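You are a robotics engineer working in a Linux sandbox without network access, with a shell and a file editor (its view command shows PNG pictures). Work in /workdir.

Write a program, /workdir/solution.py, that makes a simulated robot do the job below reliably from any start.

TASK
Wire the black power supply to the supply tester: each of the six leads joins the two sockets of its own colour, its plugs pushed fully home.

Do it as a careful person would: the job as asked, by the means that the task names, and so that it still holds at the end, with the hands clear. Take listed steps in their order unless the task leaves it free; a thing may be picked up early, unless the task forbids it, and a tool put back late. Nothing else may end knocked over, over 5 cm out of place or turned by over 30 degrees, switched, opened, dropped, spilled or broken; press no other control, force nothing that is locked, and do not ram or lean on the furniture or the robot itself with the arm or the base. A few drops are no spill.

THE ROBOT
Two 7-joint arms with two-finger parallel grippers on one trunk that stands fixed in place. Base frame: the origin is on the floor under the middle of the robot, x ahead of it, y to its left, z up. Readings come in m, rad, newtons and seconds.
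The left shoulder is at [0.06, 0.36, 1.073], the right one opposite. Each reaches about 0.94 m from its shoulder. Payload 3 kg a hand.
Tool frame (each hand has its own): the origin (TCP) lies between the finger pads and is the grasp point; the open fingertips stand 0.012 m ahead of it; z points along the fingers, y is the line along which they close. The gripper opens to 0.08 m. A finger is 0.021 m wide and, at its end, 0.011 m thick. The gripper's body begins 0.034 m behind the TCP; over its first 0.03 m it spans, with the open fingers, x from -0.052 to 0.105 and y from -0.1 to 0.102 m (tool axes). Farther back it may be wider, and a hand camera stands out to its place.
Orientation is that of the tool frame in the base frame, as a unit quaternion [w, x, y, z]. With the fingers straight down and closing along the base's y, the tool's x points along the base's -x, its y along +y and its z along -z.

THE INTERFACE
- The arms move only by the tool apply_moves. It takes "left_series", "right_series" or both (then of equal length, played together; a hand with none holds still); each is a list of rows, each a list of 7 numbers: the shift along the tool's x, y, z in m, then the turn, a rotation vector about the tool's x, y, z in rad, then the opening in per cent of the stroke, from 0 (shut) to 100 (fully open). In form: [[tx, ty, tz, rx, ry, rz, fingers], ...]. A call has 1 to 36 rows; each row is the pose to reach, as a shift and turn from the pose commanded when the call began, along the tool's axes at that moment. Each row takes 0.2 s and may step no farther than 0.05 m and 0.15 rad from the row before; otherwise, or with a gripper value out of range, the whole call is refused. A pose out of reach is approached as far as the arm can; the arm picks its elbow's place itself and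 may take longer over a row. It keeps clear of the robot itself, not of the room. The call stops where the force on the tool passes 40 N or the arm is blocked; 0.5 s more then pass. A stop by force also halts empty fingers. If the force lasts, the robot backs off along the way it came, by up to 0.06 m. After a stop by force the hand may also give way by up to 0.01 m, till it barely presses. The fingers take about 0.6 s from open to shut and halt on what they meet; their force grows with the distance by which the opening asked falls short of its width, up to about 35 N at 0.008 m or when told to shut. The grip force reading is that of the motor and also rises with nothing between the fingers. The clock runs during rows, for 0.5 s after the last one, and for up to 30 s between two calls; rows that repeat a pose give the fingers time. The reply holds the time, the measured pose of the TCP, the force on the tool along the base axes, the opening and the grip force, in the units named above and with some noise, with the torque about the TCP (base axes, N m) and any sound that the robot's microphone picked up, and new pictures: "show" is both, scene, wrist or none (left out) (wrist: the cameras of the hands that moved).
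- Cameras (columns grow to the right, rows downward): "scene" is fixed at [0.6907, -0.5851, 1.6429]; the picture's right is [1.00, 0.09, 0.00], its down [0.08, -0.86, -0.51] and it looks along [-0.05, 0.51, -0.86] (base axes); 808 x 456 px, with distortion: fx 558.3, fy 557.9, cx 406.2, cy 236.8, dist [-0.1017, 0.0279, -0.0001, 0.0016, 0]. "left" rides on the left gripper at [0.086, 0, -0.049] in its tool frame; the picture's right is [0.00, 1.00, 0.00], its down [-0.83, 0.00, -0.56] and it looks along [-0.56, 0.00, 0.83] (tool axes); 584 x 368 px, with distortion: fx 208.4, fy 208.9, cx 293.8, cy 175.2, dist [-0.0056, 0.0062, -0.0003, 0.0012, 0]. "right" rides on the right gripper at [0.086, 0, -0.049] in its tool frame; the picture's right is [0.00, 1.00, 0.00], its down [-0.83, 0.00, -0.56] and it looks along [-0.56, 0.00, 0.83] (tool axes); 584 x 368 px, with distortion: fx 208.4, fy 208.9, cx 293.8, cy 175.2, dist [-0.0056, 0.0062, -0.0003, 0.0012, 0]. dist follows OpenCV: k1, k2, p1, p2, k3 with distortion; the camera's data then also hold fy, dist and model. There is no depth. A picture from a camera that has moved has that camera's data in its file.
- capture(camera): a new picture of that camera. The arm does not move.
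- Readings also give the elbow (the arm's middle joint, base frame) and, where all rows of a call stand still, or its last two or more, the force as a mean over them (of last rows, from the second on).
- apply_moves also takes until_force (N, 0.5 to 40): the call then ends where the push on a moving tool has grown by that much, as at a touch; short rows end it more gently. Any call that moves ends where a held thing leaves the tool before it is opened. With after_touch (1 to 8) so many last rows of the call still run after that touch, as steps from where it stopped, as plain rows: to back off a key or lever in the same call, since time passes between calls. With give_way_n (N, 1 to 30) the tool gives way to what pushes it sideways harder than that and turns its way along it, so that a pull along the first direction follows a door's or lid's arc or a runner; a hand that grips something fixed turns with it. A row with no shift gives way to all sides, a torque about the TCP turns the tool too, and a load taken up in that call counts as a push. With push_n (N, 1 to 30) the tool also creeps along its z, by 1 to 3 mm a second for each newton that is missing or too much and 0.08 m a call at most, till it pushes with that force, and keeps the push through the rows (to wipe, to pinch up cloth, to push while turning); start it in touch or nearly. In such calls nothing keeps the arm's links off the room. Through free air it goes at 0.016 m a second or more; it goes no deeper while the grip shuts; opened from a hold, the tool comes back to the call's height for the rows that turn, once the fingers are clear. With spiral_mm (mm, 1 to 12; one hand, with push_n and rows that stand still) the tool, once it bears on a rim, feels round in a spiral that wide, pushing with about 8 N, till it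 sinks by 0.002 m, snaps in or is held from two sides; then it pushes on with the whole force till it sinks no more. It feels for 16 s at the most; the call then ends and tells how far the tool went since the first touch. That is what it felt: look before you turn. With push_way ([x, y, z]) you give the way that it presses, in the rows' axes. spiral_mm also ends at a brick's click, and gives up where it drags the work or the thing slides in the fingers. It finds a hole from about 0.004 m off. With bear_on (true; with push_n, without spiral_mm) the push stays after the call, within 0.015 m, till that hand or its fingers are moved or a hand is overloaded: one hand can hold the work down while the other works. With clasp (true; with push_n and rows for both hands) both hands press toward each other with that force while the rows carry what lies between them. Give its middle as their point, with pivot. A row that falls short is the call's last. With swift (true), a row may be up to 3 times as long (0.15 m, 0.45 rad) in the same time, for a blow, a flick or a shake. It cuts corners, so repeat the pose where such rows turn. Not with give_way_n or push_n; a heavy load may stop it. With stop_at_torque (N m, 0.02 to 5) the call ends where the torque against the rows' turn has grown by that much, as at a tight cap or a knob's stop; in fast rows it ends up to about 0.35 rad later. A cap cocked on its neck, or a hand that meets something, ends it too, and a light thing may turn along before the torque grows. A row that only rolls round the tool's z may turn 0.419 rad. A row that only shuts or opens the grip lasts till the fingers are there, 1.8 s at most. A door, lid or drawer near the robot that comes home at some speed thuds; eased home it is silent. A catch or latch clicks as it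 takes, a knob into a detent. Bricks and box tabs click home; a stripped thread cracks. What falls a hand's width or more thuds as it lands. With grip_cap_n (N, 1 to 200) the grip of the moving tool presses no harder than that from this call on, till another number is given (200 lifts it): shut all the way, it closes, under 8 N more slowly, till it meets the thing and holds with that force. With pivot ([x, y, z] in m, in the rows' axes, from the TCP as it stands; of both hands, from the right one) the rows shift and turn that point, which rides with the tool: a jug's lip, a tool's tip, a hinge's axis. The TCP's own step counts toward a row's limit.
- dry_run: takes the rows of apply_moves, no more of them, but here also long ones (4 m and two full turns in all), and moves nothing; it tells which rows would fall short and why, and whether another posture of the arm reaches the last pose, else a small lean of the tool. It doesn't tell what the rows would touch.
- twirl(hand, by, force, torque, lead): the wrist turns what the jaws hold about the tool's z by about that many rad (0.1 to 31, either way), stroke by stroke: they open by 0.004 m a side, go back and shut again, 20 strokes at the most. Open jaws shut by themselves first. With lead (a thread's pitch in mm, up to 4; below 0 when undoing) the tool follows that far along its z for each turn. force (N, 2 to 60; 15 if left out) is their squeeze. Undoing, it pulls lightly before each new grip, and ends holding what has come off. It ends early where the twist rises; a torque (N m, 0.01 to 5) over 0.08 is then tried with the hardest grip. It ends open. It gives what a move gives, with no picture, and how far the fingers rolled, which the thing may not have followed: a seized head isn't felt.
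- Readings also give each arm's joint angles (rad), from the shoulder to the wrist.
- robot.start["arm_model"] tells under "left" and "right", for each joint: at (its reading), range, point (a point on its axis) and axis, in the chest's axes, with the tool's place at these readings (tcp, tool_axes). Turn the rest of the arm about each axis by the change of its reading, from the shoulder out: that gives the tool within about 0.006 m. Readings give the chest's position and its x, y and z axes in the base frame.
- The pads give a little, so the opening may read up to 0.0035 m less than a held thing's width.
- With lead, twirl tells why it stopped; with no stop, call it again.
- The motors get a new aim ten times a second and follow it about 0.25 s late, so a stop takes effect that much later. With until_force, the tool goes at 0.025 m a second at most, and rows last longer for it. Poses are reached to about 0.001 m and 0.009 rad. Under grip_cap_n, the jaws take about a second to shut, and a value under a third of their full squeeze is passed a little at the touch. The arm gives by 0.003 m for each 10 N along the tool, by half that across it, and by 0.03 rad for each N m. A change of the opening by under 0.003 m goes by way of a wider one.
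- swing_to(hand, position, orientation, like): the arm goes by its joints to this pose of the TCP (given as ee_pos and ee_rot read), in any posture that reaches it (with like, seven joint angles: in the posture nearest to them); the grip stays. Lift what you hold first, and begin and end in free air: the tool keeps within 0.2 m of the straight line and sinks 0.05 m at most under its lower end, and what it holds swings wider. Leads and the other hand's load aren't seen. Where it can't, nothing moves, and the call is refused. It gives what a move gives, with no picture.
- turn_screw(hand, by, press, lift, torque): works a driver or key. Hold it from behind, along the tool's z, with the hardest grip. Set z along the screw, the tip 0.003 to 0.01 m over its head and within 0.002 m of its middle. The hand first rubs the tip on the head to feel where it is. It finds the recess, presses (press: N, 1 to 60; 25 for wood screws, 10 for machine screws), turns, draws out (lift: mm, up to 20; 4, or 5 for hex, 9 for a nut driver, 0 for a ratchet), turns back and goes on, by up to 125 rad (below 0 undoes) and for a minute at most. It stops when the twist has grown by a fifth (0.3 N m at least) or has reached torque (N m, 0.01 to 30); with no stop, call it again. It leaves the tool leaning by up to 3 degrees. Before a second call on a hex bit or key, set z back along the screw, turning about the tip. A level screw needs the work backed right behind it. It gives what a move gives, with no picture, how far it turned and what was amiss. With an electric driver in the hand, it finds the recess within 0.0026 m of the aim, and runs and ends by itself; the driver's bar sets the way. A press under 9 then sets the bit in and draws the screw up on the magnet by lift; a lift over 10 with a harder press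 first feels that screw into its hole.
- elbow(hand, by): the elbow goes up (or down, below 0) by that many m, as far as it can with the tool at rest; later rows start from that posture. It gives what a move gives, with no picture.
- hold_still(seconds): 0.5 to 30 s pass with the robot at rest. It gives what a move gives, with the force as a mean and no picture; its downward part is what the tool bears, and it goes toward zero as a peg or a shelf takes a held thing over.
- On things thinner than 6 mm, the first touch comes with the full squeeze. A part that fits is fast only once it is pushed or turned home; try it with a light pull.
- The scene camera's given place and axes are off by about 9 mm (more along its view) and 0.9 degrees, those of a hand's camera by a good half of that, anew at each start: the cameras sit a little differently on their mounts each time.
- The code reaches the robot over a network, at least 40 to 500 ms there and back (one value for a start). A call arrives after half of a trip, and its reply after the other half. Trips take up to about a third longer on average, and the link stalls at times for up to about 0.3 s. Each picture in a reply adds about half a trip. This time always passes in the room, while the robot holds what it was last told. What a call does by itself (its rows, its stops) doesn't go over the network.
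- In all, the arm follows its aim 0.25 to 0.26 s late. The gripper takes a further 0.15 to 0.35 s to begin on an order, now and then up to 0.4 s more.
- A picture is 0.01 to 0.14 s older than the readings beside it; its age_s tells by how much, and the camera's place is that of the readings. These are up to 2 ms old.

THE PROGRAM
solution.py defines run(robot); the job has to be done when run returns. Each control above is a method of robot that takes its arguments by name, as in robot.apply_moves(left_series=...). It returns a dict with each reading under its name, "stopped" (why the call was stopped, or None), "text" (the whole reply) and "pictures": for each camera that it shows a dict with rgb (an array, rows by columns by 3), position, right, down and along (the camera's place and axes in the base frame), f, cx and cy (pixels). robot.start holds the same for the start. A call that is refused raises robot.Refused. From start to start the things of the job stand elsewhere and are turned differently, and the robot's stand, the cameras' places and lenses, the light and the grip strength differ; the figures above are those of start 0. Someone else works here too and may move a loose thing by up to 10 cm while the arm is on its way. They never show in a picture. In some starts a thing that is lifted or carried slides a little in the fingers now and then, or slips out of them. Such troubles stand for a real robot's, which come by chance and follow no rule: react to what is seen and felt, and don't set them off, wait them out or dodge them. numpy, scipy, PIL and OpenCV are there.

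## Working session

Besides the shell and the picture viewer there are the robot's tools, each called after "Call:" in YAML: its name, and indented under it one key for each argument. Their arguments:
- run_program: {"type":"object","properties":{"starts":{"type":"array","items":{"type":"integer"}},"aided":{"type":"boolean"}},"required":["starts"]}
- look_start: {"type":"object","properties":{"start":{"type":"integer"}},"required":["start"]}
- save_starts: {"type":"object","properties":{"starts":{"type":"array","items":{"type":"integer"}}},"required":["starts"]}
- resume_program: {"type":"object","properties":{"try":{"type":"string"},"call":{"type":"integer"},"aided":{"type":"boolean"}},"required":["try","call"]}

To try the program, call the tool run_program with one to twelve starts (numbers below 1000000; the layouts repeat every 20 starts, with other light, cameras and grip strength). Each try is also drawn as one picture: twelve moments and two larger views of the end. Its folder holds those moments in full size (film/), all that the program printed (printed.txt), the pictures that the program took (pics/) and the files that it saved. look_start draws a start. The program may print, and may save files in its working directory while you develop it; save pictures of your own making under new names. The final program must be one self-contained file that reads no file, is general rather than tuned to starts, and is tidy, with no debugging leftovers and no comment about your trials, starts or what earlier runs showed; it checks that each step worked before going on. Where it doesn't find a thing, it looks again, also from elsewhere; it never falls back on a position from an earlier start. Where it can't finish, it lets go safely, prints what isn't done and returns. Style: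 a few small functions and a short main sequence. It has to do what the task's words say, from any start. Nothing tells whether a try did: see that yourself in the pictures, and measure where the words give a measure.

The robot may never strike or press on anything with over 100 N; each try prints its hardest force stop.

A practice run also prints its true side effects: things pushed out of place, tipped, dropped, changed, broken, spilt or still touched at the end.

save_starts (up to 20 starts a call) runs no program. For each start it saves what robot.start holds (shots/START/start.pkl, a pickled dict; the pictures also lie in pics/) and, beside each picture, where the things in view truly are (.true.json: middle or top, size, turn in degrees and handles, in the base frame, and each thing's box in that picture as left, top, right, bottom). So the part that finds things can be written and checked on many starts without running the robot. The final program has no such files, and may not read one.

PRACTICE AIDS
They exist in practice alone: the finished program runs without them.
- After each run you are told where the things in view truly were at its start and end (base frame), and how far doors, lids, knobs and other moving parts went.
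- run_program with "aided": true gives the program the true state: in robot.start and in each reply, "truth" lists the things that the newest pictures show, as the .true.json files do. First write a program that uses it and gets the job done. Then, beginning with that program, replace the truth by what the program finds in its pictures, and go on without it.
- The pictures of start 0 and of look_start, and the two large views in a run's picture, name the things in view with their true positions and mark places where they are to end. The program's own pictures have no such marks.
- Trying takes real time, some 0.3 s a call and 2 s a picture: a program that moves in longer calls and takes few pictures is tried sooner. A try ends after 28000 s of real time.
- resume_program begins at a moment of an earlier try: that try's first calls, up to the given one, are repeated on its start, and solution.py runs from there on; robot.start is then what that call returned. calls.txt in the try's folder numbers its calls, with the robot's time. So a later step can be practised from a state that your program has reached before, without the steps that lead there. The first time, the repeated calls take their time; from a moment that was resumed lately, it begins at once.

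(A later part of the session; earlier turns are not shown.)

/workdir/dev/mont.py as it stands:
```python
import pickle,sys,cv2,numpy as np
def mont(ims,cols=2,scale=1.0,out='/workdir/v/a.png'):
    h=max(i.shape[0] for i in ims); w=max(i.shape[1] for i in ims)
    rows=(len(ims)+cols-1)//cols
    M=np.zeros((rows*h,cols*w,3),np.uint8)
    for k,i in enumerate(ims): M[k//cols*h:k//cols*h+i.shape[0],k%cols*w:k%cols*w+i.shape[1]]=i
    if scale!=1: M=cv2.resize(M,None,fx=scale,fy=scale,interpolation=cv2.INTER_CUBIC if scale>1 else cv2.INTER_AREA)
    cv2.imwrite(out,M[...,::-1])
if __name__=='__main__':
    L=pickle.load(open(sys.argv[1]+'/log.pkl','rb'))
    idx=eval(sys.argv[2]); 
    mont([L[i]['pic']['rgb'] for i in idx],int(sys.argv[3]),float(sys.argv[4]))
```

```bash
cd /workdir; cat src/h_lead.py src/i_grasp.py
```

```text
# ---------------------------------------------------------------- how a lead moves

class Rod:
    """A lead as a springy chain of links that rubs on the bench, from its supply end to its tester end.

    A shape is the first node's x and y followed by the links' headings; all methods take rows of shapes.
    """

    LINKS, STEPS = 31, 24
    LINK, NODES = LEAD / LINKS, np.arange(LINKS + 1)
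    BENDS = np.diff(np.eye(LINKS + 2)[2:], axis=0)
    MOVED = np.r_[0, 0, NODES[1:]]  # the first node that each entry of a shape moves
    IN_PLUG, FROM_MIDDLE = np.minimum(NODES, LINKS - NODES) < 3, np.abs(NODES[1:-1] - LINKS / 2)
    STIFFNESS = np.where(IN_PLUG[1:-1], 30, np.where(FROM_MIDDLE < 3, 0.7, 1.0))
    KINK = np.exp(-(FROM_MIDDLE / 2.5) ** 4) * np.pi / np.exp(-(FROM_MIDDLE / 2.5) ** 4).sum()  # it was folded in two

    def __init__(self, trails, cloud, seated, weight):
        """Fit the chain to the trails from both ends and to a cloud of places; seated tells which ends are held fast."""
        targets, trust = np.zeros(self.LINKS + 1, complex), np.zeros(self.LINKS + 1)
        for count, sure in ((self.LINKS, 50), (16, 1000), (4, 1e5)):
            for order, trail in zip((self.NODES, self.NODES[::-1]), trails):
                real = np.flatnonzero(np.diff(trail)[::2][:count])
                targets[order[real]], trust[order[real]] = trail[2 * real], sure
        known = np.flatnonzero(trust)
        line = np.interp(self.NODES, known, targets[known])
        moves = np.flatnonzero(np.diff(line))
        shape = np.r_[line[0].real, line[0].imag, np.interp(self.NODES[:-1], moves, np.unwrap(np.angle(np.diff(line)[moves])))][None]
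        self.rest = self.KINK * np.sign(shape[0, -1] - shape[0, 2])
        for k in range(24):
            claims = np.exp(-(np.abs(cloud[:, None] - self.nodes(shape)) / 0.012) ** 2)
            claims *= 300 * (k > 5) / (claims.sum(1, keepdims=True) + 1e-4)
            pulls = trust + claims.sum(0) + 1e-3
            shape = self.flex(shape, ((trust * targets + cloud @ claims) / pulls)[None], pulls[None])
        self.shape, self.rest = shape[0], 0.45 * self.rest + 0.55 * self.BENDS @ shape[0]
        self.from_seat = np.min([np.where(fast, order, 99) for fast, order in zip(seated, (self.NODES, self.NODES[::-1]))], 0)
        self.friction = weight * np.where(self.IN_PLUG, 4, 1) * ramp(self.from_seat, 19, 0) ** 4

    def nodes(self, shapes):
        steps = np.concatenate([shapes[..., :1] + 1j * shapes[..., 1:2], self.LINK * np.exp(1j * shapes[..., 2:])], -1)
        return np.cumsum(steps, -1)

    def flex(self, shapes, targets, pulls):
        """One Newton step toward the balance of the chain's bends and of springs from its nodes to targets."""
        levers = np.concatenate([np.tile([1, 1j], (len(shapes), 1)), 1j * self.LINK * np.exp(1j * shapes[:, 2:])], 1)
        springs, forces = (np.cumsum(part[:, ::-1], 1)[:, ::-1] for part in (pulls, pulls * (targets - self.nodes(shapes))))
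        curvature = (levers[:, :, None] * levers.conj()[:, None]).real * springs[:, np.maximum.outer(self.MOVED, self.MOVED)]
        slope = (levers.conj() * forces[:, self.MOVED]).real - (shapes @ self.BENDS.T - self.rest) * self.STIFFNESS @ self.BENDS
        steps = np.linalg.solve(curvature + self.BENDS.T * self.STIFFNESS @ self.BENDS, slope[..., None])[..., 0]
        return shapes + steps / np.maximum(1, np.abs(steps[:, 2:]).max(1, keepdims=True) / 0.4)

    def drag(self, shapes, holds, ways, turns, lifts, let_go):
        """Shapes step by step while a hold, lifted, goes along a way of places and turns through the angles."""
        start = places = self.nodes(shapes)
        apart = np.abs(self.NODES - holds[:, None])
        friction = self.friction * ramp(apart, 6 * (lifts[:, None] / 0.02) ** 0.6, 0) ** 4
        pins, speeds, history = apart <= 1, 0.003, []
        for way, turn in zip(*(np.c_[part, part[:, [-1] * 3]].T for part in (ways[:, 1:], turns[:, 1:]))):
            if len(history) == self.STEPS:
                pins, friction = pins & (not let_go), self.friction * (1 if let_go else ramp(apart, 19, 0) ** 4)
            targets = np.where(pins, way[:, None] + (start - ways[:, :1]) * np.exp(1j * turn[:, None]), places)
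            pulls = np.where(pins | (self.from_seat < 3), 1e6, friction / (speeds + 0.0025) + 0.01)
            shapes = self.flex(shapes, np.where(self.from_seat < 3, start, targets), pulls)
            speeds, places = np.abs(self.nodes(shapes) - places), self.nodes(shapes)
            history.append(shapes)
        return np.array(history)


End = collections.namedtuple("End", "colour device plug trail covered")  # plug is None unless it is seen lying flat


class Lead:
    """One lead among the others: its loose ends, a model of it, and what each of its shapes would cost to handle."""

    UNDERSIDE = np.concatenate([grid(np.linspace(*box[0], rows), np.linspace(*box[1], columns), box[2][1:])
                                for box, rows, columns in zip(HAND, (4, 2, 1), (11, 3, 3))])
    APART = Rod.NODES[:, None] > Rod.NODES + 6  # pairs of nodes that only meet where the lead crosses itself

    def __init__(self, scene, colour):
        self.scene, self.bench, self.colour = scene, scene.bench, colour
        missing, loose = self.bench.missing(colour), scene.loose_ends(colour)
        seated = [scene.trace(colour, socket) for socket in self.bench.seated(colour)]
        for _ in loose:
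            trails = [trail for _, trail in loose] + seated
            trails = trails if "supply" in missing else trails[::-1]
            self.rod = Rod([self.bench.flat(trail) for trail in trails], np.unique(scene.places[scene.own(colour)].round(4)),
                           [device not in missing for device in DEVICES], 0.03 if colour == "white" else 0.14)
            if self.rod.shape[-1] > self.rod.shape[2]:
                break
            loose.reverse()
        covers = [scene.covers(colour, trail[:32 if len(loose) == 2 else 48]) for _, trail in loose]
        self.ends = [End(colour, device, *end, np.any(list(cover.values()), 0)) for device, end, cover in zip(missing, loose, covers)]
        self.chart([other for cover in covers for other in cover if cover[other].any()], seated)

    def chart(self, covering, seated):
        """Maps of the other leads, of those that lie over this one, and of all that a hand must not press."""
        scene, others = self.scene, ~self.scene.own(self.colour)
        over = np.isin(scene.colours, [COLOURS.index(colour) for colour in covering])
        self.gap, self.cover_gap = (scene.gaps(scene.relief(chosen) >= 0) for chosen in (others, over))
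        self.fence = cv2.dilate(scene.relief(others & ~over), np.ones((11, 11)))
        for trail in seated:
            others = others | (cKDTree(trail[:14]).query(scene.points, distance_upper_bound=0.008)[0] < 1)
        self.walls = np.full(scene.SHAPE, -1, np.float32)
        for foot, size in sorted(self.bench.boxes(), key=lambda box: box[1][2]):
            corners = self.bench.flat(carry(foot, grid((-0.5, 0.5), (-0.5, 0.5), (0,)) * size))
            paint(self.walls, [np.transpose(scene.cells(corners)[::-1])], size[2])
        roof = np.maximum(self.walls, scene.relief(others, scene.give))
        self.roofs = [cv2.dilate(roof, cv2.getStructuringElement(cv2.MORPH_ELLIPSE, (size, size))) for size in (9, 17, 27)]

    def read(self, chart, places):
        return chart[self.scene.cells(places)]

    def node(self, end, k):
        """Where along the rod the k-th point of an end's trail is."""
        return k / 2 if end.device == "supply" else Rod.LINKS - k / 2

    def along(self, end, shapes):
        """The rod's nodes counted from an end."""
        return self.rod.nodes(shapes)[..., ::1 if end.device == "supply" else -1]

    def cramped(self, places, turns, points):
        """From 0 to 1, how near the points of a hand, turned and set at places, come to what cannot give way."""
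        spots = places[:, None] + turns[:, None] * (points[..., :2] @ (1, 1j))
        return np.mean([(self.read(roof, spots) > points[..., 2]).any(1) for roof in self.roofs], 0)

    def hardship(self, end, shapes):
        """What it would cost to pick up an end's plug from each of the shapes."""
        nodes, half = self.along(end, shapes), WIDTH[self.colour] / 2
        way = (nodes[:, 0] - nodes[:, 1]) / Rod.LINK
        front = nodes[:, 0] - NOSE * way
        fingers = np.concatenate([grid((-0.006, 0.006), (-side, side), (z,)) for side, z in ((half + 0.012, 0.012), (half + 0.024, -0.024))])
        cost = 0.3 * self.cramped(front, way, carry(shift(z=THICK / 2 + 0.002) @ grip_on(30), np.r_[self.UNDERSIDE, fingers]))
        sides = (front - 0.0165 * way)[:, None] + np.array([1j, -1j]) * (half + 0.009) * way[:, None]
        cost += 0.06 * ramp(self.read(self.gap, sides).min(1), 0.006, 0.028)
        cost += 0.15 * ramp(self.read(self.gap, nodes[:, :5]).min(1), 0.002, 0.022)
        own = np.abs(sides[:, :, None] - nodes[:, None, 6:]).min(1)
        cost += 0.04 * ramp(own.min(1), 0.006, 0.02) + 0.14 * ramp(own[:, -3:].min(1) - half, 0.006, 0.026)
        cost += 0.15 * ramp(np.abs(nodes[:, :, None] - nodes[:, None])[:, self.APART].min(1), 0.008, 0.02)
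        cost += 0.3 * ramp(self.read(self.scene.inland, nodes[:, :3]).min(1) - half, -0.01, 0.04) ** 2 + 0.3 * ramp(front.real, 0.0, -0.06)
        turn = np.angle(way)
        twist = (shapes[:, -1] - shapes[:, 2] - np.pi) - (turn if end.device == "tester" else -turn)
        return cost + 0.015 * turn ** 2 + 0.2 * ramp(np.abs(turn - 0.1), 2.3, 1.6) + 0.25 * (np.abs(twist) > np.pi)

    def wear(self, history, carried=None):
        """The cost of what a lead goes through: plugs near the edge or rubbing on cables, cable off the bench or against a case."""
        last = self.rod.nodes(history[-1])
        cost = 0.2 * ramp(self.read(self.scene.inland, last).min(1), -0.09, -0.02) + 0.02 * (self.read(self.walls, last[:, 4:-4]) > 0).sum(1)
        for plug in (self.along(end, history)[..., 1] for end in self.ends if end is not carried):
            inland = self.read(self.scene.inland, plug)
            cost += 0.4 * ramp(inland.min(0), -0.015, inland[0].clip(-0.01, 0.025))
            cost += (np.abs(np.diff(plug, axis=0)) * (0.04 + 0.15 * (self.read(self.gap, plug[1:]) < 0.012))).sum(0)
        return cost


# ---------------------------------------------------------------- grasps

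def grip_on(tilt):
    """The tool in the frame of the plug that it holds."""
    return shift(-0.0165, 0, 0.008) @ lean(tilt)


def sighting_pose(bench, socket):
    """Where the camera sees both a socket and the plug in the hand."""
    return raised(socket @ shift(-0.12) @ lean(32), bench.height + CARRY)


def carry_route(bench, end, plug, tilt, detour=()):
    """The poses that the tool goes through from above a plug to its socket."""
    tool, socket = plug @ grip_on(tilt), bench.socket(end.device, end.colour)
    above = raised(tool, bench.height + CARRY)
    return [above, tool, above, *detour, sighting_pose(bench, socket), socket @ grip_on(tilt)]


def straddle(leeway, width, most):
    """The sideways shift and the opening that put each finger midway between a thing and its neighbour."""
    play = np.clip((leeway - width / 2 - FINGER_ROOM) / 2, 0.002, most)
    return shift(y=(play[0] - play[1]) / 2), width + play.sum()


def plug_grips(scene, end):
    """The ways (tilt, sideways shift, opening) to take a plug where it lies; a finger may land on a cable."""
    if end.plug is None or end.covered[:9].any():
        return []
    half, grips = WIDTH[end.colour] / 2, []
    x, y, _ = seen_from(end.plug, scene.points).T
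    wanted = scene.own(end.colour) & (np.abs(y) < half + 0.004) & (-0.07 < x) & (x < NOSE + 0.005)
    for tilt in (30, 35, 40):
        tool = end.plug @ grip_on(tilt)
        leeway = scene.leeway(tool, ~wanted)
        aside, opening = straddle(leeway, 2 * half, 0.006)
        room = leeway.min() > half + 0.005 and scene.leeway(tool, ~wanted, firm=True).min() > half + FINGER_ROOM
        note("  grips", end.device, tilt, leeway - half, room, scene.crushes(tool, wanted), scene.bench.clearance(tool @ aside, opening))
        if room and scene.bench.clearance(tool @ aside, opening) > 0.002 and not scene.crushes(tool, wanted):
            grips.append((tilt, aside, opening))
    return grips


def pinch_on(bench, spot, tilt):
    """The tool with a spot of cable between its fingertips, as deep as the bench allows."""
    tool = spot @ lean(tilt) @ shift(0.0002 * tilt, 0, -0.004)
    return shift(z=max(0.0, 0.0004 - tip_height(bench, tool))) @ tool


def tip_height(bench, tool):
    return carry(tool, (-FINGER_HALF, 0, FINGER_TIP))[2] - bench.height


def cable_holds(scene, end, k):
    """Ways to pinch a cable at its k-th point, as (cost, tool, opening), the most natural first."""
    bench, way = scene.bench, end.trail[k - 2] - end.trail[k + 2]
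    wanted = scene.own(end.colour) & (cKDTree(end.trail[k - 3:k + 5]).query(scene.points, distance_upper_bound=0.007)[0] < 1)
    if np.linalg.norm(way[:2]) < 2.5 * STEP or wanted.sum() < 10:
        return
    for turn, tilt, flip in itertools.product((0, -25, 25), (12, 24, 0, 36), (0, 180)):
        tool = pinch_on(bench, level(end.trail[k], np.arctan2(way[1], way[0]) + np.radians(flip + turn)), tilt)
        askew, width = abs(heading_of(bench.local(tool))), CABLE[end.colour] + 0.0003 * abs(turn)
        leeway = scene.leeway(tool, ~wanted) if askew < 2.0 else np.zeros(2)
        aside, opening = straddle(leeway, width, 0.008)
        spare = leeway.min() - width / 2 - FINGER_ROOM
        aloft = (end.trail[k, 2] > bench.height + 0.006 and leeway.min() > width / 2 + 0.004
                 and scene.leeway(tool, ~wanted, firm=True).min() > width / 2 + FINGER_ROOM)
        if (spare > 0.001 or aloft) and bench.clearance(tool @ aside, opening) > 0.003 and not scene.crushes(tool, wanted):
            yield 0.0006 * abs(turn) + 0.01 * askew + 4 * max(0.0, 0.01 - spare), tool @ aside, opening
```

```bash
cd /workdir; cat src/j_plan.py
```

```text
# ---------------------------------------------------------------- choosing the next move

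Carry = collections.namedtuple("Carry", "cost end grip detour")
Haul = collections.namedtuple("Haul", "cost end k opening route shape")
TOLL, HOOKED = 0.08, 0.2  # the cost of one more haul, and of pulling at a lead that is caught under another
DETOURS = np.linspace(-0.35, -0.1, 11)[:, None] + 1j * np.linspace(-0.2, 0.36, 17)  # places that a carry may go by
HEADWAY = np.linspace(0, 1, Rod.STEPS + 1)


def foresee_carries(lead, end, shapes, vias):
    """What it costs later if an end's plug is carried from each of the shapes to its socket, by way of a place."""
    bench, nodes = lead.bench, lead.along(end, shapes)
    socket = bench.socket(end.device, end.colour)
    approach = bench.flat(carry(socket, ((-0.1, 0, 0), (NOSE - Rod.LINK, 0, 0))))
    corners = np.c_[nodes[:, 1], vias, np.tile(approach, (len(vias), 1))]
    lengths = np.c_[0 * vias.real, np.cumsum(np.abs(np.diff(corners)) + 0.01, 1)]
    turn = heading_of(bench.local(socket)) - np.angle(nodes[:, 0] - nodes[:, 1])
    ways = np.array([np.interp(HEADWAY * length[-1], length, row) for length, row in zip(lengths, corners)])
    turns = turn[:, None] * np.minimum(1, HEADWAY * lengths[:, 3:] / lengths[:, 2:3])
    history = lead.rod.drag(shapes, 0 * turn + lead.node(end, 2), ways, turns, 0 * turn + 0.1, let_go=False)
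    cost = 0.06 * (lengths[:, 2] - np.abs(corners[:, 2] - corners[:, 0])) + lead.wear(history, end)
    return cost + sum(lead.hardship(twin, history[-1]) for twin in lead.ends if twin is not end), ways


def carry_options(crew, lead, tried):
    """For each plug that can be picked up where it lies, the best ways to its socket."""
    bench, options = lead.bench, []
    for end in lead.ends:
        grips = plug_grips(lead.scene, end)
        tries = sum(distance(end.plug, other) < 0.005 for other in tried) if grips else 2
        grips = (grip for grip in grips[tries:] + grips[:tries] if crew.plan(carry_route(bench, end, end.plug, grip[0])))
        grip = next(grips, None) if tries < 2 else None
        if grip:
            vias = DETOURS if len(lead.ends) == 2 else np.array([[bench.flat(carry(bench.socket(end.device, end.colour), (-0.1, 0, 0)))]])
            costs, ways = foresee_carries(lead, end, np.tile(lead.rod.shape, (vias.size, 1)), vias.ravel())
            costs += HOOKED * (lead.read(lead.cover_gap, ways).min(1) < 0.012) + 0.05 * tries
            costs = ndimage.gaussian_filter(costs.reshape(vias.shape), 0.5, mode="nearest").ravel()
            options += [Carry(costs[n], end, grip, [detour_pose(bench, end, vias.flat[n], grip[0])]) for n in np.argsort(costs)[:20:3]]
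    return sorted(options, key=lambda option: option.cost)


def detour_pose(bench, end, via, tilt):
    plug, goal = bench.local(end.plug), bench.flat(carry(bench.socket(end.device, end.colour), (-0.1, 0, 0)))
    done, left = abs(via - complex(*plug[:2, 3])) + 0.01, abs(goal - via) + 0.01
    return bench.frame @ level((via.real, via.imag, CARRY), heading_of(plug) * left / (done + left)) @ lean(tilt)


class Hauls:
    """The holds on a lead's cable, and a search for where to take it by them."""

    def __init__(self, crew, lead, stuck, tried):
        self.lead, self.stuck, self.tried, bench = lead, stuck, tried, lead.bench
        holds = [(cost, end, k, tool, opening) for end in lead.ends for k in range(7, len(end.covered) - 2) if k <= SHORT or k % 2
                 for cost, tool, opening in sorted(itertools.islice(cable_holds(lead.scene, end, k), 6), key=lambda hold: hold[0])[:4]]
        self.holds = list(itertools.compress(holds, crew.reachable([hold[3] for hold in holds])))
        if not self.holds:
            raise Setback(f"the {lead.colour} lead offers no hold")
        costs, ends, ks, tools, _ = zip(*self.holds)
        self.ks, self.spots = np.array(ks), bench.flat([tool[:3, 3] for tool in tools])
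        halves = np.arange(0, Rod.LINKS, 0.5)
        places = np.interp(halves, Rod.NODES, lead.rod.nodes(lead.rod.shape))
        self.nodes = np.array([halves[np.argmin(np.abs(places - bench.flat(end.trail[k])) + 0.0005 * np.abs(halves - lead.node(end, k)))]
                               for end, k in zip(ends, ks)])
        self.headings = np.array([heading_of(bench.local(tool @ lean(0))) for tool in tools])
        fingers = grid((-0.008, 0.008), (-0.012, 0.012), (FINGER_TIP,))
        self.hands = np.array([carry(bench.local(tool), np.r_[lead.UNDERSIDE, fingers]) - (*bench.local(tool)[:2, 3], tip_height(bench, tool) - 0.004)
                               for tool in tools])
        self.tolls = TOLL + np.array(costs) + sum(0.08 * (np.abs(self.spots - bench.flat(other[:3, 3])) < 0.012) for other in tried)
        self.plugs = np.array([bench.flat(end.trail[2]) for end in ends])

    def allowed(self, holds, goals, turns):
        """Which hauls stay over the bench, within the wrist's range and within the tether of a seated end."""
        lead = self.lead
        fine = (lead.read(lead.scene.inland, goals) > 0) & (goals.real < -0.05) & (np.abs(self.headings[holds] + turns) < 2.0)
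        for socket in lead.bench.seated(lead.colour):
            fine &= np.abs(goals - lead.bench.flat(carry(socket, (-0.06, 0, 0)))) < LEAD - self.ks[holds] * STEP - 0.095
        return fine & (np.abs(turns) < 2.2)

    def foresee(self, holds, goals, turns):
        """For each haul its own cost, the cost of the plugs' last places, its height and the shape it leaves."""
        lead, spots = self.lead, self.spots[holds, None]
        ways, angles = spots + HEADWAY * (goals[:, None] - spots), HEADWAY * turns[:, None]
        borne = ways + (self.plugs[holds, None] - spots) * np.exp(1j * angles) * (self.ks[holds, None] <= SHORT)
        lifts = np.maximum(0.012, lead.read(lead.fence, np.c_[ways, borne][:, 2:]).max(1) + 0.006)
        history = lead.rod.drag(np.tile(lead.rod.shape, (len(holds), 1)), self.nodes[holds], ways, angles, lifts, let_go=True)
        before, after = (lead.rod.nodes(history[step]) for step in (Rod.STEPS - 1, -1))
        cost = self.tolls[holds] + 0.04 * np.abs(goals - spots[:, 0]) + 0.01 * turns ** 2 + 0.5 * lifts + lead.wear(history)
        cost += np.abs(after - before).max(1) + 0.2 * ramp(np.abs(history[Rod.STEPS - 1] @ Rod.BENDS.T - lead.rod.rest).max(1), 0.8, 0.3)
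        cost += 0.2 * lead.cramped(goals, np.exp(1j * turns), self.hands[holds]) + 0.04 * ramp(lead.read(lead.gap, goals), 0.01, 0.03)
        cost += 3 * HOOKED * (lead.read(lead.cover_gap, ways[:, 1:]).min(1) < 0.008)
        cost += HOOKED * ramp(np.where(self.caught(holds), lead.read(lead.cover_gap, after), 1).min(1), 0.006, 0.02)
        return cost, np.transpose([self.hardship(end, history[-1]) for end in lead.ends]), lifts, history[-1]

    def caught(self, holds):
        """For each hold, the nodes that lie beyond a place where another lead passes over this one."""
        covered = np.zeros(Rod.LINKS + 1, int)
        for end in self.lead.ends:
            covered[self.lead.node(end, np.flatnonzero(end.covered)).astype(int)] = 1
        count, held = np.cumsum(covered), self.nodes[holds, None].astype(int)
        return np.where(Rod.NODES > held, count > count[held], count - covered < count[held])

    def hardship(self, end, shapes):
        """A plug's hardship, raised wherever it has been tried in vain."""
        lead = self.lead
        nodes = lead.along(end, shapes)
        cost = lead.hardship(end, shapes) + sum(0.03 * ramp(np.abs(nodes[:, 0] - lead.bench.flat(other[:3, 3])), 0.01, 0.03) for other in self.tried)
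        moved = np.abs(nodes - lead.along(end, lead.rod.shape))[:, (0, 3)].max(1)
        return 2 * (cost + 0.15 * (end.device in self.stuck) * ramp(moved, 0.015, 0.04))

    def search(self):
        """Hauls tried at random, then again and again near the best: rows of hold, x, y and turn, and their outcomes."""
        random, found = np.random.default_rng(len(self.tried)), []
        rows = random.uniform((0, -0.3, -0.3, -2.2), (len(self.holds), -0.05, 0.36, 2.2), (6000, 4))
        rows[::2, 1:3] = (self.spots[rows[::2, 0].astype(int), None].view(float) + random.normal(0, 0.06, (3000, 2)))
        rows[::2, 3] *= 0.4
        for count, blur in ((1200, 1), (500, 0.7), (400, 0.4), (300, 0)):
            rows = rows[self.allowed(*self.unpack(rows))][:count]
            found.append((rows, *self.foresee(*self.unpack(rows))))
            rows, costs, hardships, lifts, shapes = map(np.concatenate, zip(*found))
            order = self.distinct(rows, np.argsort(costs + hardships.min(1) + 0.15 * hardships.max(1) * (len(self.lead.ends) - 1)), 60)
            best = rows[order], costs[order], hardships[order], lifts[order], shapes[order]
            rows = np.tile(rows[order[:25]], (40, 1)) + blur * random.normal(0, (1.5, 0.025, 0.025, 0.3), (40 * len(order[:25]), 4))
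            rows[:, 0] = np.clip(rows[:, 0], 0, len(self.holds) - 1)
        return best

    def unpack(self, rows):
        return rows[:, 0].astype(int), rows[:, 1] + 1j * rows[:, 2], rows[:, 3]

    def distinct(self, rows, order, count):
        """The first rows in an order that differ from each other."""
        keys = np.round(np.c_[rows[:, 0].astype(int), rows[:, 1:] / (0.03, 0.03, 0.4)])[order]
        return order[np.sort(np.unique(keys, axis=0, return_index=True)[1])[:count]]

    def options(self):
        """The most promising hauls, each costed with the carry that is to follow it."""
        lead, options = self.lead, []
        rows, costs, hardships, lifts, shapes = self.search()
        for n, end in enumerate(lead.ends if len(lead.ends) == 2 and len(rows) else ()):
            vias = DETOURS[2::4, 3::4].ravel()
            later = foresee_carries(lead, end, np.repeat(shapes, len(vias), 0), np.tile(vias, len(shapes)))[0]
            hardships[:, n] += np.sort(later.reshape(-1, len(vias)))[:, :2].mean(1)
        for hold, goal, turn, cost, lift, shape in zip(*self.unpack(rows), costs + hardships.min(1), lifts, shapes):
            _, end, k, tool, opening = self.holds[hold]
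            last = lead.bench.frame @ level((goal.real, goal.imag, tool[2, 3] - lead.bench.height), turn) @ pose(turn=vector_of(lead.bench.local(tool))[3:])
            route = [shift(z=max(0.0, lift - tip_height(lead.bench, point))) @ point for point in (tool, last)]
            options.append(Haul(cost, end, k, opening, [tool, *route, shift(z=0.003 - tip_height(lead.bench, last)) @ last], shape))
        return options


def feasible(crew, lead, haul):
    """Whether the hand stays clear of everything on a haul, and an arm can then carry a plug to its socket."""
    scene, bench, own = lead.scene, lead.bench, lead.scene.own(lead.colour)
    sweep = path(*haul.route[1:3], 0.02, 0.3) + [shift(z=0.008) @ haul.route[-1]]
    if any(bench.clearance(tool, 0.016) < 0.004 or scene.leeway(tool, ~own, firm=True).min() < FINGER_THICK
           or scene.crushes(tool, own) for tool in sweep):
        return False
    for end in lead.ends:
        nose, neck = lead.along(end, haul.shape)[:2]
        plug = bench.frame @ level((nose.real, nose.imag, THICK / 2), np.angle(nose - neck)) @ shift(-NOSE)
        if crew.plan(carry_route(bench, end, plug, 30)):
            return True
    return False


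def moves(crew, lead, tried):
    """The carries and hauls that would bring a lead nearer to home, the cheapest first."""
    carries = carry_options(crew, lead, tried)
    toll = TOLL + 0.02 * len(tried)
    yield from (option for option in carries if option.cost < toll + 0.05)
    stuck = {end.device for end in lead.ends} - {option.end.device for option in carries if option.cost >= toll + 0.05}
    options = [option._replace(cost=option.cost + toll - TOLL) for option in Hauls(crew, lead, stuck, tried).options()]
    for option in sorted(options + [option for option in carries if option.cost >= toll + 0.05], key=lambda option: option.cost):
        if isinstance(option, Carry) or feasible(crew, lead, option):
            yield option
```

```bash
cd /workdir; cat src/k_steps.py dev/hook.py dev/lib.py; cat dev/s
```

```text
# ---------------------------------------------------------------- steps

def survey(crew, middle):
    """Look at the bench from all round a spot on it, and bring what is known up to date."""
    bench = crew.bench
    for y, size in sorted(grid(np.arange(-0.1, 0.21, 0.05), (1, 0.7)), key=lambda tour: abs(tour[0] - middle) - 0.2 * tour[1]):
        poses = [bench.frame @ shift(x, y + size * side, 0.2) @ lean(30) for x, side in TOUR]
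        arm = crew.approach(poses)
        if arm:
            break
    else:
        raise Setback("no arm can look over the bench")
    views = [arm.look(goal) for goal in poses]
    note("SURVEY", middle, y, size, arm.side)
    for view in views[2:4]:
        bench.find_tray(view)
    for device in DEVICES:
        bench.track(views[1], device)
    bench.check_seated(views)
    return Scene(bench, views)


def pinch(arm, tool, opening, tolerance):
    """Lower the fingers to within a tolerance of a grasp and shut them; returns the width."""
    arm.opening = opening
    over = shift(z=0.022) @ tool
    arm.go(raised(over, arm.aim[2, 3]), rest=1)
    arm.go(over, until_force=5)
    arm.settle(over)
    goal = shift(z=-0.022) @ arm.aim
    free = arm.move(goal, stride=0.003, until_force=7)
    short = arm.pose[2, 3] - tool[2, 3]
    note("pinch", opening, free, vector_of(between(tool, arm.pose))[:3], arm.pose[2, 3], arm.reading("ft_force"))
    if short > tolerance:
        raise Setback("the fingers came down on something")
    if not free:
        arm.go(shift(z=max(0.0, short - 0.002)) @ goal)
    return arm.grip(0)


def release(arm, margin, *way_out):
    arm.grip(float(arm.reading("width")) + 2 * margin)
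    arm.move(*way_out)


def let_go(arm, bench):
    """Open the fingers a little, rise off the bench, and open them wide so that no cable stays between them."""
    release(arm, 0.005, shift(z=0.02) @ arm.aim)
    arm.grip(max(arm.opening, 0.035))
    arm.move(raised(arm.aim, bench.height + SAFE))


def lay_down(arm, bench, tool):
    """Lower what the fingers hold to a pose of the tool, as far as it goes freely, and let go."""
    if not arm.move(tool, until_force=4):
        arm.move(shift(z=tool[2, 3] - arm.aim[2, 3]) @ arm.aim, until_force=4)
    let_go(arm, bench)


def haul(crew, move, tried):
    """Move a lead by its cable; tells whether an arm could reach it."""
    bench, (_, end, k, opening, route, _) = crew.bench, move
    arm = crew.approach([raised(route[0], bench.height + CARRY)] + route)
    if not arm:
        return False
    note("HAUL", end.colour, end.device, k, move.cost, vector_of(bench.local(route[0] @ lean(0)))[[0, 1, 5]].round(3), "to", vector_of(bench.local(route[-1] @ lean(0)))[[0, 1, 5]].round(3), "lift", tip_height(bench, route[2]))
    plan_note(move)
    tried.append(pose(end.trail[k]))
    view = arm.look()
    if sample(np.uint8(grown(view.mask(end.colour), 4)), view.project(end.trail[k - 1:k + 2])).sum() < 2:
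        raise Setback(f"the {end.colour} cable is no longer where it was")
    width = pinch(arm, route[0], opening, 0.007)
    note("  width", width)
    if not 0.001 < width < 0.0075:
        let_go(arm, bench)
        raise Setback(f"the fingers missed the {end.colour} cable")
    free = arm.move(*route[1:-1], until_force=4)
    note("  hauled", free, arm.reading("ft_force"), arm.reading("width"))
    lay_down(arm, bench, route[-1] if free else shift(z=route[-1][2, 3] - arm.aim[2, 3]) @ arm.aim)
    return True


def pick(arm, bench, end, tilt, aside, opening):
    """Take hold of a plug from above it; returns the plug's pose in the hand."""
    colour = end.colour
    plug = min(bench.loose_plugs(arm.look(), colour), key=lambda other: distance(other, end.plug), default=None)
    if plug is None or distance(plug, end.plug) > 0.007 or abs(heading_of(between(end.plug, plug))) > 0.25:
        raise Setback(f"the {colour} plug is not where it was")
    width = pinch(arm, plug @ grip_on(tilt) @ aside, opening, 0.008)
    note("  width", width, WIDTH[colour])
    if not -0.003 < width - WIDTH[colour] < 0.0005:
        let_go(arm, bench)
        raise Setback(f"the fingers closed to {width:.4f} m on the {colour} plug")
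    held = between(arm.pose, plug)
    return shift(held[0, 3], 0, held[2, 3]) @ np.linalg.inv(lean(tilt))


def check_hold(view, colour, held, tolerance):
    """The plug's pose in the hand; the picture overrules the grasp where they differ by over the tolerance."""
    if abs(view.width - WIDTH[colour]) > 0.004:
        raise Setback(f"the {colour} plug slipped out of the fingers")
    plug, share = fit_plug(view, colour, view.tool @ held, (0.003, 0.001, 0.003, 0.01, 0.08, 0.02), reaches=(12, 6, 3, 2))
    change = vector_of(between(view.tool @ held, plug))
    note("hold", share, (change[:3] * 1000).round(1), np.degrees(change[3:]).round(1), truth_error(colour, view.tool @ held))
    if share < 0.5:
        raise Setback(f"the {colour} plug sits askew in the fingers")
    slide = change[:3] * (1, 0, 1) + (0, 0, 0.0015)
    return held @ pose(slide) if np.linalg.norm(slide) > tolerance else held


def push(arm, socket, force, **search):
    """Push along a socket's axis; tells whether the latch snapped."""
    arm.move(arm.aim, rest=3, push_n=force, push_way=(socket[:3, 0] @ arm.aim[:3, :3]).tolist(), **search)
    return "snap" in str(arm.reply.get("heard"))


def push_home(arm, socket, held, search, force):
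    """Set the plug before its socket, feel for the opening and push; tells whether it latched."""
    ready = socket @ shift(-NOSE - 0.004) @ np.linalg.inv(held)
    over = pose(-0.004 * socket[:3, 0]) @ ready
    arm.go(raised(over, arm.aim[2, 3]), over, until_force=6)
    arm.go(ready)
    arm.settle(ready)
    note("ready", vector_of(between(socket, arm.pose @ held)), arm.reading("ft_force"))
    latched = push(arm, socket, force, spiral_mm=search)
    note("pushed", latched, vector_of(between(socket, arm.pose @ held)), arm.reading("ft_force"))
    if not latched and between(socket, arm.pose @ held)[0, 3] > -0.0065:
        arm.move(pose(0.011 * socket[:3, 0]) @ arm.aim, rest=1)
        latched = "snap" in str(arm.reply.get("heard"))
        note("pushed", latched, vector_of(between(socket, arm.pose @ held)), arm.reading("ft_force"), "again")
        arm.move(pose(-0.002 * socket[:3, 0]) @ arm.pose)
    return latched


def plug_in(arm, bench, end, held):
    """Carry a held plug to its socket, push it home and let go."""
    colour, device = end.colour, end.device
    for tolerance, search in ((0.004, 4), (0.002, 6)):
        sighting = sighting_pose(bench, bench.socket(device, colour))
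        view = arm.look(raised(arm.aim, bench.height + CARRY), sighting, until_force=5)
        note("sight", arm.reading("ft_force"), arm.reading("width"))
        held = check_hold(view, colour, held, tolerance)
        if not bench.track(view, device):
            raise Setback(f"the {device}'s sockets cannot be made out")
        socket = bench.socket(device, colour)
        if push_home(arm, socket, held, search, 24 if colour == "white" else 18):
            bench.panels[device] = bench.panels[device] @ shift(between(socket, arm.pose @ held)[0, 3])
            bench.filled.add((device, colour))
            return release(arm, 0.003, raised(pose(-0.008 * socket[:3, 0]) @ arm.aim, bench.height + SAFE))
        arm.go(pose(-0.025 * socket[:3, 0]) @ arm.aim, stride=0.013)
    raise Setback(f"the {colour} plug does not latch in the {device}")


def put_back(arm, bench, end, held):
    """Return a plug to where it was picked up."""
    if arm.reading("width") < WIDTH[end.colour] - 0.004:
        return let_go(arm, bench)
    tool = shift(z=0.001) @ end.plug @ np.linalg.inv(held)
    arm.move(*(raised(point, bench.height + CARRY) for point in (arm.aim, tool)), until_force=6)
    lay_down(arm, bench, tool)


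def connect(crew, move, tried):
    """Pick up a plug and plug it in; tells whether an arm could reach it."""
    bench, (_, end, grip, detour) = crew.bench, move
    arm = crew.approach(carry_route(bench, end, end.plug, grip[0], detour))
    if not arm:
        return False
    note("PICK", end.colour, end.device, move.cost, vector_of(bench.local(end.plug))[[0, 1, 5]].round(3), grip[0], grip[2], "via", bench.local(detour[0])[:2, 3].round(3))
    plan_note(move)
    tried.append(end.plug)
    held = pick(arm, bench, end, *grip)
    try:
        arm.go(raised(arm.aim, bench.height + CARRY), *detour, until_force=5)
        plug_in(arm, bench, end, held)
    except Setback:
        put_back(arm, bench, end, held)
        raise
    return True


def advance(crew, scene, colour, tried):
    """Plug in one end of a lead, or else bring it to where one can be picked up."""
    lead = Lead(scene, colour)
    note("ENDS", colour, [(end.device, end.plug is not None, seen_from(crew.bench.frame, end.trail[0])[:2].round(3).tolist(), "".join(".#"[int(c)] for c in end.covered)) for end in lead.ends])
    for move in moves(crew, lead, tried):
        if (connect if isinstance(move, Carry) else haul)(crew, move, tried):
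            return
    raise Setback(f"no arm can get at the {colour} lead")


def next_lead(bench, attempts):
    """The lead to work on: the supply's lower row first, and within a row another one after many attempts."""
    open_leads = [colour for colour in COLOURS if bench.missing(colour) and attempts[colour] < 24]
    return min(open_leads, key=lambda colour: (DEVICES["supply"]["sockets"][colour][1], attempts[colour] // 8), default=None)


def wire(crew):
    """Look, act and look again until every plug is home or has had its share of attempts."""
    bench, attempts, tried = crew.bench, collections.Counter(), collections.defaultdict(list)
    middle, setbacks = 0.25, 0
    while setbacks < 16:
        try:
            scene = survey(crew, 0.6 * middle + 0.08 * np.sin(2 * setbacks))
            colour = next_lead(bench, attempts)
            if colour is None:
                return
            attempts[colour] += 1
            middle = scene.whereabouts(colour)
            advance(crew, scene, colour, tried[colour])
            middle, setbacks = scene.whereabouts(next_lead(bench, attempts) or colour), 0
        except Setback as setback:
            note("SETBACK", setback)
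            print(f"Trying again: {setback}.")
            setbacks += 1
            crew.withdraw()


def run(robot):
    try:
        crew = Crew(robot)
    except Setback as setback:
        return print(f"Nothing is wired: {setback}.")
    wire(crew)
    crew.withdraw()
    note("DONE", len(crew.bench.filled), [(colour, crew.bench.missing(colour)) for colour in COLOURS if crew.bench.missing(colour)])
    for colour in COLOURS:
        for device in crew.bench.missing(colour):
            print(f"Not done: the {colour} lead is not plugged into the {device}.")

# ================================================================ DEV HOOKS
import pickle as _pickle, time as _time, traceback as _tb
LOG = []
LIMIT_T, LIMIT_S = 2100, 8
NOW = {}
_View_init = View.__init__
def _init(self, picture, mount=np.zeros(6), tool=None, width=0.08):
    _View_init(self, picture, mount, tool, width)
    self.index = len(LOG)
    LOG.append(dict(pic=picture, mount=mount, tool=tool, width=width, truth=NOW.get('truth'), tag='>'.join(f.name for f in _tb.extract_stack()[-5:-1]), time=NOW.get('time'), call=NOW.get('n')))
View.__init__ = _init
np.set_printoptions(suppress=True, linewidth=200)
NOTES = []
print = lambda *a: None
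def note(*a):
    NOTES.append(' '.join(map(str, ['[%s %.0f v%d]' % (NOW.get('n'), NOW.get('time', 0), len(LOG) - 1), *[np.round(x, 4) if isinstance(x, (np.ndarray, float, np.floating)) else x for x in a]])))
def truth_error(colour, plug):
    T = [t for t in NOW.get('truth') or [] if t['name'] == colour + ' plug']
    if not T: return ''
    t = min(T, key=lambda t: np.linalg.norm(t['centre'] - plug[:3, 3]))
    e = vector_of(between(level(t['centre'], np.radians(t['yaw'] + 90)) @ shift(0.0125), plug))
    return 'err %s %.0f tilt %s' % ((e[:3] * 1000).round(1), np.degrees(e[5]), t['tilt'])
class Spy:
    def __init__(self, robot):
        self.r, self.start, self.Refused = robot, robot.start, robot.Refused
        NOW.update(n=0, time=robot.start['time'], truth=robot.start.get('truth'))
    def __getattr__(self, name):
        def call(**kw):
            r = getattr(self.r, name)(**kw)
            NOW['n'] += 1
            if NOW['time'] > LIMIT_T or sum('SETBACK' in l for l in NOTES) > LIMIT_S: raise RuntimeError('dev limit')
            NOW['time'] = r.get('time', NOW['time'])
            if r.get('truth'): NOW['truth'] = r['truth']
            if name != 'dry_run' and (r.get('stopped') or r.get('heard')):
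                note('  ', name, r.get('heard'), str(r.get('stopped'))[:110], [l[:80] for l in r['text'].split('\n') if 'first touch' in l])
            return r
        return call
SCENES = []
_Scene_init = Scene.__init__
def _sinit(self, bench, views):
    _Scene_init(self, bench, views)
    SCENES.append(dict(views=[v.index for v in views], panels=dict(bench.panels), filled=set(bench.filled), tray=list(bench.tray)))
    note('SCENE', len(SCENES) - 1, len(self.points))
Scene.__init__ = _sinit
_run = run
def run(robot):
    t = _time.process_time()
    try:
        _run(Spy(robot))
    except Exception:
        note('CRASH', _tb.format_exc()[-600:] if 'dev limit' not in _tb.format_exc() else 'limit')
    finally:
        note('cpu', _time.process_time() - t)
        for e in LOG:
            e['pic'] = dict(e['pic'], rgb=cv2.imencode('.png', e['pic']['rgb'])[1])
        _pickle.dump(LOG, open('log.pkl', 'wb'))
        _pickle.dump(SCENES, open('scenes.pkl', 'wb'))
        open('notes.txt', 'w').write('\n'.join(NOTES) + '\n')
def plan_note(move):
    SCENES[-1]['move'] = dict(move._asdict(), end=tuple(move.end), kind=type(move).__name__)
import os,glob,sys,pickle,json,time
sys.path.insert(0,'/workdir/dev')
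from mont import mont
exec(compile(''.join(open(f).read() for f in sorted(glob.glob('/workdir/src/[a-z]_*.py'))),'sol','exec'))
PAL=np.array([dict(white=[255,255,255],blue=[40,90,255],green=[0,200,0],red=[255,0,0],yellow=[255,220,0],purple=[170,50,220])[c] for c in COLOURS]+[[90,40,40],[30,30,30]],np.uint8)
def note(*a): print(*a)
def truth_error(*a): return ''
def labimg(v): return PAL[v.labels]
def start(i): return pickle.load(open(f'/workdir/shots/{i}/start.pkl','rb'))
def rpose(r,h):
    return pose(r[h+'_ee_pos'],Rotation.from_quat(np.roll(r[h+'_ee_rot'],-1)).as_rotvec())
def loadlog(run):
    L=pickle.load(open(f'/workdir/runs/{run}/log.pkl','rb'))
    for e in L: e['pic']=dict(e['pic'],rgb=cv2.imdecode(e['pic']['rgb'],1))
    return L
def view_of(e,mount=None): return View(e['pic'],e['mount'] if mount is None else mount,e['tool'],e['width'])
def truth_plugs(truth,colour):
    return [level(t['centre'],np.radians(t['yaw']+90))@shift(0.0125) for t in truth if t['name']==colour+' plug']
def draw_plug(img,v,colour,plug,k=1,col=(0,255,255)):
    for part in plug_parts(colour):
        h=cv2.convexHull(np.round((v.project(carry(plug,part))*k+(k-1)/2)*16).astype(np.int32))
        cv2.polylines(img,[h],True,col,1,cv2.LINE_AA,4)
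class FakeRobot:
    def __init__(s,i): s.start=start(i%20)
def fake_crew(i,tester,supply,filled=()):
    c=Crew(FakeRobot(i)); c.bench.panels=dict(tester=level(tester[:3],tester[3]),supply=level(supply[:3],supply[3])); c.bench.filled=set(filled); return c
np.set_printoptions(suppress=True,linewidth=200,precision=3)
def draw_scene(scene,trails=(),plugs=(),tools=(),k=1000):
    F=scene.bench.frame; pts=seen_from(F,scene.points); col=scene.colours.astype(int)
    im=np.zeros((int(.48*k)+int(.13*k),int(.82*k),3),np.uint8)+40
    px=lambda p:(int((0.41-p[1])*k),int((0.13-p[0])*k))
    o=np.argsort(pts[:,2])
    for p,c in zip(pts[o],col[o]):
        s=0.45+0.55*min(1,p[2]/0.05)
        cv2.circle(im,px(p),1,(PAL[c]*s).tolist(),-1)
        cv2.circle(im,(px(p)[0],int((.6-p[2])*k)),1,PAL[c].tolist(),-1)
    for foot,size in scene.bench.cases():
        c=seen_from(F,carry(foot,np.array([(-.5,-.5,0),(.5,-.5,0),(.5,.5,0),(-.5,.5,0)])*size))
        cv2.polylines(im,[np.array([px(p) for p in c])],True,(150,150,150),1)
    for t in trails:
        for p in seen_from(F,t): cv2.circle(im,px(p),1,(0,255,255),-1)
        cv2.circle(im,px(seen_from(F,t)[0]),4,(0,255,255),1)
    for colour,plug in plugs:
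        for part in plug_parts(colour)[:3]:
            cv2.polylines(im,[cv2.convexHull(np.array([px(p) for p in seen_from(F,carry(plug,part))],np.int32))],True,(255,128,0),1)
    for tool,op in tools:
        for part in finger_parts(op)[::2]:
            cv2.polylines(im,[cv2.convexHull(np.array([px(p) for p in seen_from(F,carry(tool,part))],np.int32))],True,(255,0,255),1)
    return im
def load_scene(run,k,L=None):
    L=L or loadlog(run); S=pickle.load(open(f'/workdir/runs/{run}/scenes.pkl','rb'))[k]
    P=S['panels']; crew=fake_crew(int(run.split('start')[1]),vector_of(P['tester'])[[0,1,2,5]],vector_of(P['supply'])[[0,1,2,5]],S['filled'])
    crew.bench.tray=S['tray']
    return crew,Scene(crew.bench,[view_of(L[i]) for i in S['views']])
def plan_note(*a): pass
def draw_rod(im,z,col,k=1000,th=1):
    cv2.polylines(im,[np.c_[(0.41-z.imag)*k,(0.13-z.real)*k].astype(np.int32)],False,col,th,cv2.LINE_AA)
def draw_plan(crew,lead,move):
    b=crew.bench; rod=lead.rod
    tools=[(move.route[0],move.opening),(move.route[-1],.004)] if isinstance(move,Haul) else []
    im=draw_scene(lead.scene,[],[(e.colour,e.plug) for e in lead.ends if e.plug is not None],tools)
    cont=cv2.findContours(np.uint8(lead.scene.inland>0),cv2.RETR_EXTERNAL,cv2.CHAIN_APPROX_SIMPLE)[0]
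    for c in cont: c=np.r_[c,c[:1]]; draw_rod(im,(c[:,0,1]+1j*c[:,0,0])*.002+complex(*Scene.CORNER),(70,110,90))
    draw_rod(im,rod.nodes(rod.shape),(0,255,255))
    if move is None: return im[90:480,:720]
    if isinstance(move,Haul):
        s=move.shape; draw_rod(im,b.flat([t[:3,3] for t in move.route]),(255,0,255))
    else:
        via=np.array([b.flat(move.detour[0][:3,3])]); H=[]
        d=rod.drag; rod.drag=lambda *a,**k:(H.append(d(*a,**k)),H[-1])[1]
        w=foresee_carries(lead,move.end,rod.shape[None],via)[1]; rod.drag=d; s=H[0][-1][0]; draw_rod(im,w[0],(255,0,255))
    z=rod.nodes(s); draw_rod(im,z,(255,150,150),th=2); draw_rod(im,z[:3],(255,150,150),th=12); draw_rod(im,z[-3:],(150,150,255),th=12)
    im=im[90:480,:720].copy()
    cv2.putText(im,'%s %s %s %.3f'%(type(move).__name__,lead.colour,move.end.device,move.cost),(330,20),0,0.55,(0,255,255),1)
    return im
#!/bin/bash
grep "SCENE\|HAUL\|PICK\|pushed\|SETBACK\|GONE\|pop\|thud\|cpu\|DONE\|CRASH\|hauled False" /workdir/runs/$1/notes.txt | awk '/SCENE/{s=$5; next}{$1="";$2=""; print "s" s, $0}' | sed -E 's/  */ /g; s/([0-9]\.[0-9]{3})[0-9]/\1/g; s/0\./\./g; s/(pushed [A-Za-z]* \[ ?[^ ]* [^ ]* [^ ]*) .*/\1/; s/the (left|right) arm was stopped: stopped in/stop/' | cut -c1-${2:-125} | awk '/pushed True/{printf " OK%s", substr($0,index($0,"True")+4); next}{printf "\n%s",$0}'; echo
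```

```bash
cd /workdir; ls runs; for s in 0 9; do dev/s 017_start$s 135; done; for r in runs/010_* runs/011_*; do echo $r $(grep -h "DONE\|CRASH" $r/notes.txt | cut -c1-120); done
```

```text
002_start0
003_start0
004_start0
005_start0
005_start16
006_start0
007_start0
007_start13
007_start5
007_start8
008_start5
009_start0
009_start2
009_start5
009_start9
010_start0
010_start2
010_start5
010_start9
011_start0
011_start1
011_start13
011_start14
011_start16
011_start18
011_start19
011_start2
011_start3
011_start4
011_start5
011_start7
012_start18
013_start18
014_start18
015_start18
016_start18
017_start0
017_start11
017_start19
017_start5
017_start6
017_start9

s0 v17] PICK white tester .037 [-.064 .27 -.201] 30 .053 via [-.198 .254] OK [ .004 .003 -.000
s1 v24] PICK white supply .001 [-.117 .282 .858] 30 .057 via [-.113 .291] OK [ .011 -.001 .001
s2 v31] HAUL blue tester 21 .212 [-.247 .121 -.341] to [-.257 -.063 .268] lift .014
s3 v37] HAUL blue tester 23 .531 [-.277 -.027 .09 ] to [-.301 -.106 .139] lift .012
s4 v43] HAUL blue tester 11 .619 [-.233 -.028 .431] to [-.314 -.105 .846] lift .014
s5 v49] HAUL blue tester 10 .459 [-.311 -.073 -.003] to [-.273 -.184 1.254] lift .014
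s6 v55] HAUL blue tester 21 .408 [-.347 -.105 -.976] to [-.277 .255 -1.706] lift .012
s6 v56] SETBACK the fingers missed the blue cable
s7 v61] HAUL blue tester 11 .465 [-.291 -.164 -.128] to [-.303 .258 -.644] lift .018
s8 v67] PICK blue supply .177 [-.244 .097 -1.705] 30 .028 via [-.1 .08] OK [-.000 .000 .000
s9 v74] PICK blue tester .001 [-.31 .109 -1.502] 30 .028 via [-.1 .055] OK [-.001 .000 .000
s10 v81] HAUL green supply 27 .315 [-.25 -.21 .104] to [-.28 .221 -.894] lift .014
s11 v87] HAUL green supply 23 .195 [-.26 .189 -1.33 ] to [-.272 -.015 -.266] lift .016
s12 v93] PICK green supply .028 [-.105 -.064 -.131] 30 .028 via [-.1 .01] OK [-.001 .000 -.000
s13 v100] PICK green tester .001 [-.148 -.04 -1.233] 30 .028 via [-.1 -.071]
s13 v102] pushed False [-.003 -. -.002
s13 v102] pushed False [-.003 -.000 -.002
s13 v103] pushed False [-.004 .000 -.002
s13 v103] pushed False [-.004 .000 -.002
s13 v103] SETBACK the green plug does not latch in the tester
s14 v108] PICK green tester .051 [-.149 -.04 -1.21 ] 35 .028 via [-.1 -.071] OK [-.000 .000 .001
s15 v115] HAUL yellow tester 21 .540 [-.284 .025 -.064] to [-.251 -.169 .334] lift .012
s16 v121] PICK yellow supply .254 [-.175 .004 .929] 30 .032 via [-.35 -.13] OK [-.002 .000 .000
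s17 v128] PICK yellow tester .001 [-.234 .045 -1.427] 30 .028 via [-.1 .013] OK [ .001 .000 .000
s18 v135] HAUL purple tester 19 .219 [-.285 .076 -.063] to [-.234 -.198 .538] lift .012
s19 v141] PICK purple tester .040 [-.131 -.104 .705] 30 .035 via [-.125 -.095] OK [-.001 .000 -.000
s20 v148] PICK purple supply .001 [-.208 .035 1.7 ] 30 .035 via [-.1 .201] OK [-.003 .000 .000
s21 v155] HAUL red supply 19 .399 [-.245 .216 .28 ] to [-.275 -.197 1.979] lift .012
s22 v161] HAUL red tester 12 1.497 [-.186 .036 1.047] to [-.309 -.167 .741] lift .022
s22 v162] apply_moves thud, thud None []
s23 v167] SETBACK the red lead is nowhere to be seen
s24 v172] SETBACK the red lead is nowhere to be seen
s25 v177] SETBACK the red lead is nowhere to be seen
s26 v182] SETBACK the red lead is nowhere to be seen
s27 v187] SETBACK the red lead is nowhere to be seen
s28 v192] SETBACK the red lead is nowhere to be seen
s29 v197] SETBACK the red lead is nowhere to be seen
s29 v197] CRASH limit
s29 v197] cpu 201.312

s0 v12] PICK white tester .024 [-.071 .274 .123] 30 .056 via [-.15 .185] OK [-.000 -.000 .000
s1 v19] PICK white supply .001 [-.127 .29 .899] 30 .057 via [-.103 .3 ] OK [ .000 -.000 -.000
s2 v31] HAUL blue supply 12 .182 [-.183 .1 .159] to [-.249 .058 .722] lift .012
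s3 v37] PICK blue supply .038 [-.183 .112 .617] 30 .028 via [-.25 .255] OK [ .000 -.000 .000
s4 v44] PICK blue tester .001 [-.161 .081 -1.097] 30 .028 via [-.1 .056] OK [-.002 -.000 .000
s5 v51] PICK green supply .214 [-.117 -.169 -.409] 30 .025 via [-.3 .325] OK [-.002 -.000 .000
s6 v58] HAUL green tester 17 .787 [-.329 .217 .093] to [-.238 .192 1.906] lift .016
s7 v64] HAUL green tester 12 .742 [-.284 .176 .026] to [-.227 .153 1.909] lift .012
s8 v70] PICK green tester .001 [-.253 .074 -2.079] 30 .028 via [-.1 -.07] OK [-.002 -.000 .000
s9 v77] HAUL yellow tester 23 .395 [-.211 -.091 -.154] to [-.301 -.106 -.513] lift .012
s10 v83] PICK yellow supply .236 [-.108 -.069 -.058] 30 .032 via [-.325 .36 ]
s10 v84] apply_moves thud None [] OK [-.001 -.000 .000
s11 v90] SETBACK the yellow lead offers no hold
s12 v95] HAUL yellow tester 19 .837 [-.316 .299 .302] to [-.241 .32 1.962] lift .012
s13 v101] HAUL yellow tester 9 .809 [-.316 .277 .334] to [-.258 .228 1.427] lift .012
s14 v107] PICK yellow tester .001 [-.289 .166 -2.111] 30 .032 via [-.1 .014] OK [-.001 -.000 .000
s15 v114] HAUL purple tester 27 .206 [-.252 .028 -.434] to [-.287 -.208 -.119] lift .012
s16 v120] PICK purple supply .042 [-.144 -.03 .802] 30 .035 via [-.275 .185] OK [-.000 -.000 .000
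s17 v127] PICK purple tester .001 [-.208 -.019 -1.555] 30 .035 via [-.1 -.112] OK [-.002 -.001 .000
s18 v134] HAUL red tester 29 .255 [-.199 .085 .275] to [-.29 -.192 .068] lift .012
s19 v140] PICK red tester .044 [-.153 -.027 1.018] 30 .035 via [-.15 -.025] OK [ .000 -.000 .000
s20 v147] PICK red supply .001 [-.206 .115 1.521] 35 .031 via [-.102 .254] OK [ .001 -.000 .000
s21 v154] DONE 12 []
s21 v154] cpu 152.092
runs/010_start0
runs/010_start2
runs/010_start5
runs/010_start9
runs/011_start0 [658 1705 v156] CRASH limit
runs/011_start1 [670 1388 v166] DONE 12 []
runs/011_start13 [500 927 v138] CRASH limit
runs/011_start14 [704 1704 v173] CRASH limit
runs/011_start16 [826 1708 v204] CRASH limit
runs/011_start18 [590 1393 v142] DONE 12 []
runs/011_start19 [850 1701 v195] CRASH limit
runs/011_start2 [676 1444 v162] DONE 12 []
runs/011_start3 [838 1698 v202] DONE 12 []
runs/011_start4 [796 1700 v184] CRASH limit
runs/011_start5 [783 1703 v177] CRASH limit
runs/011_start7 [806 1701 v190] CRASH limit
```

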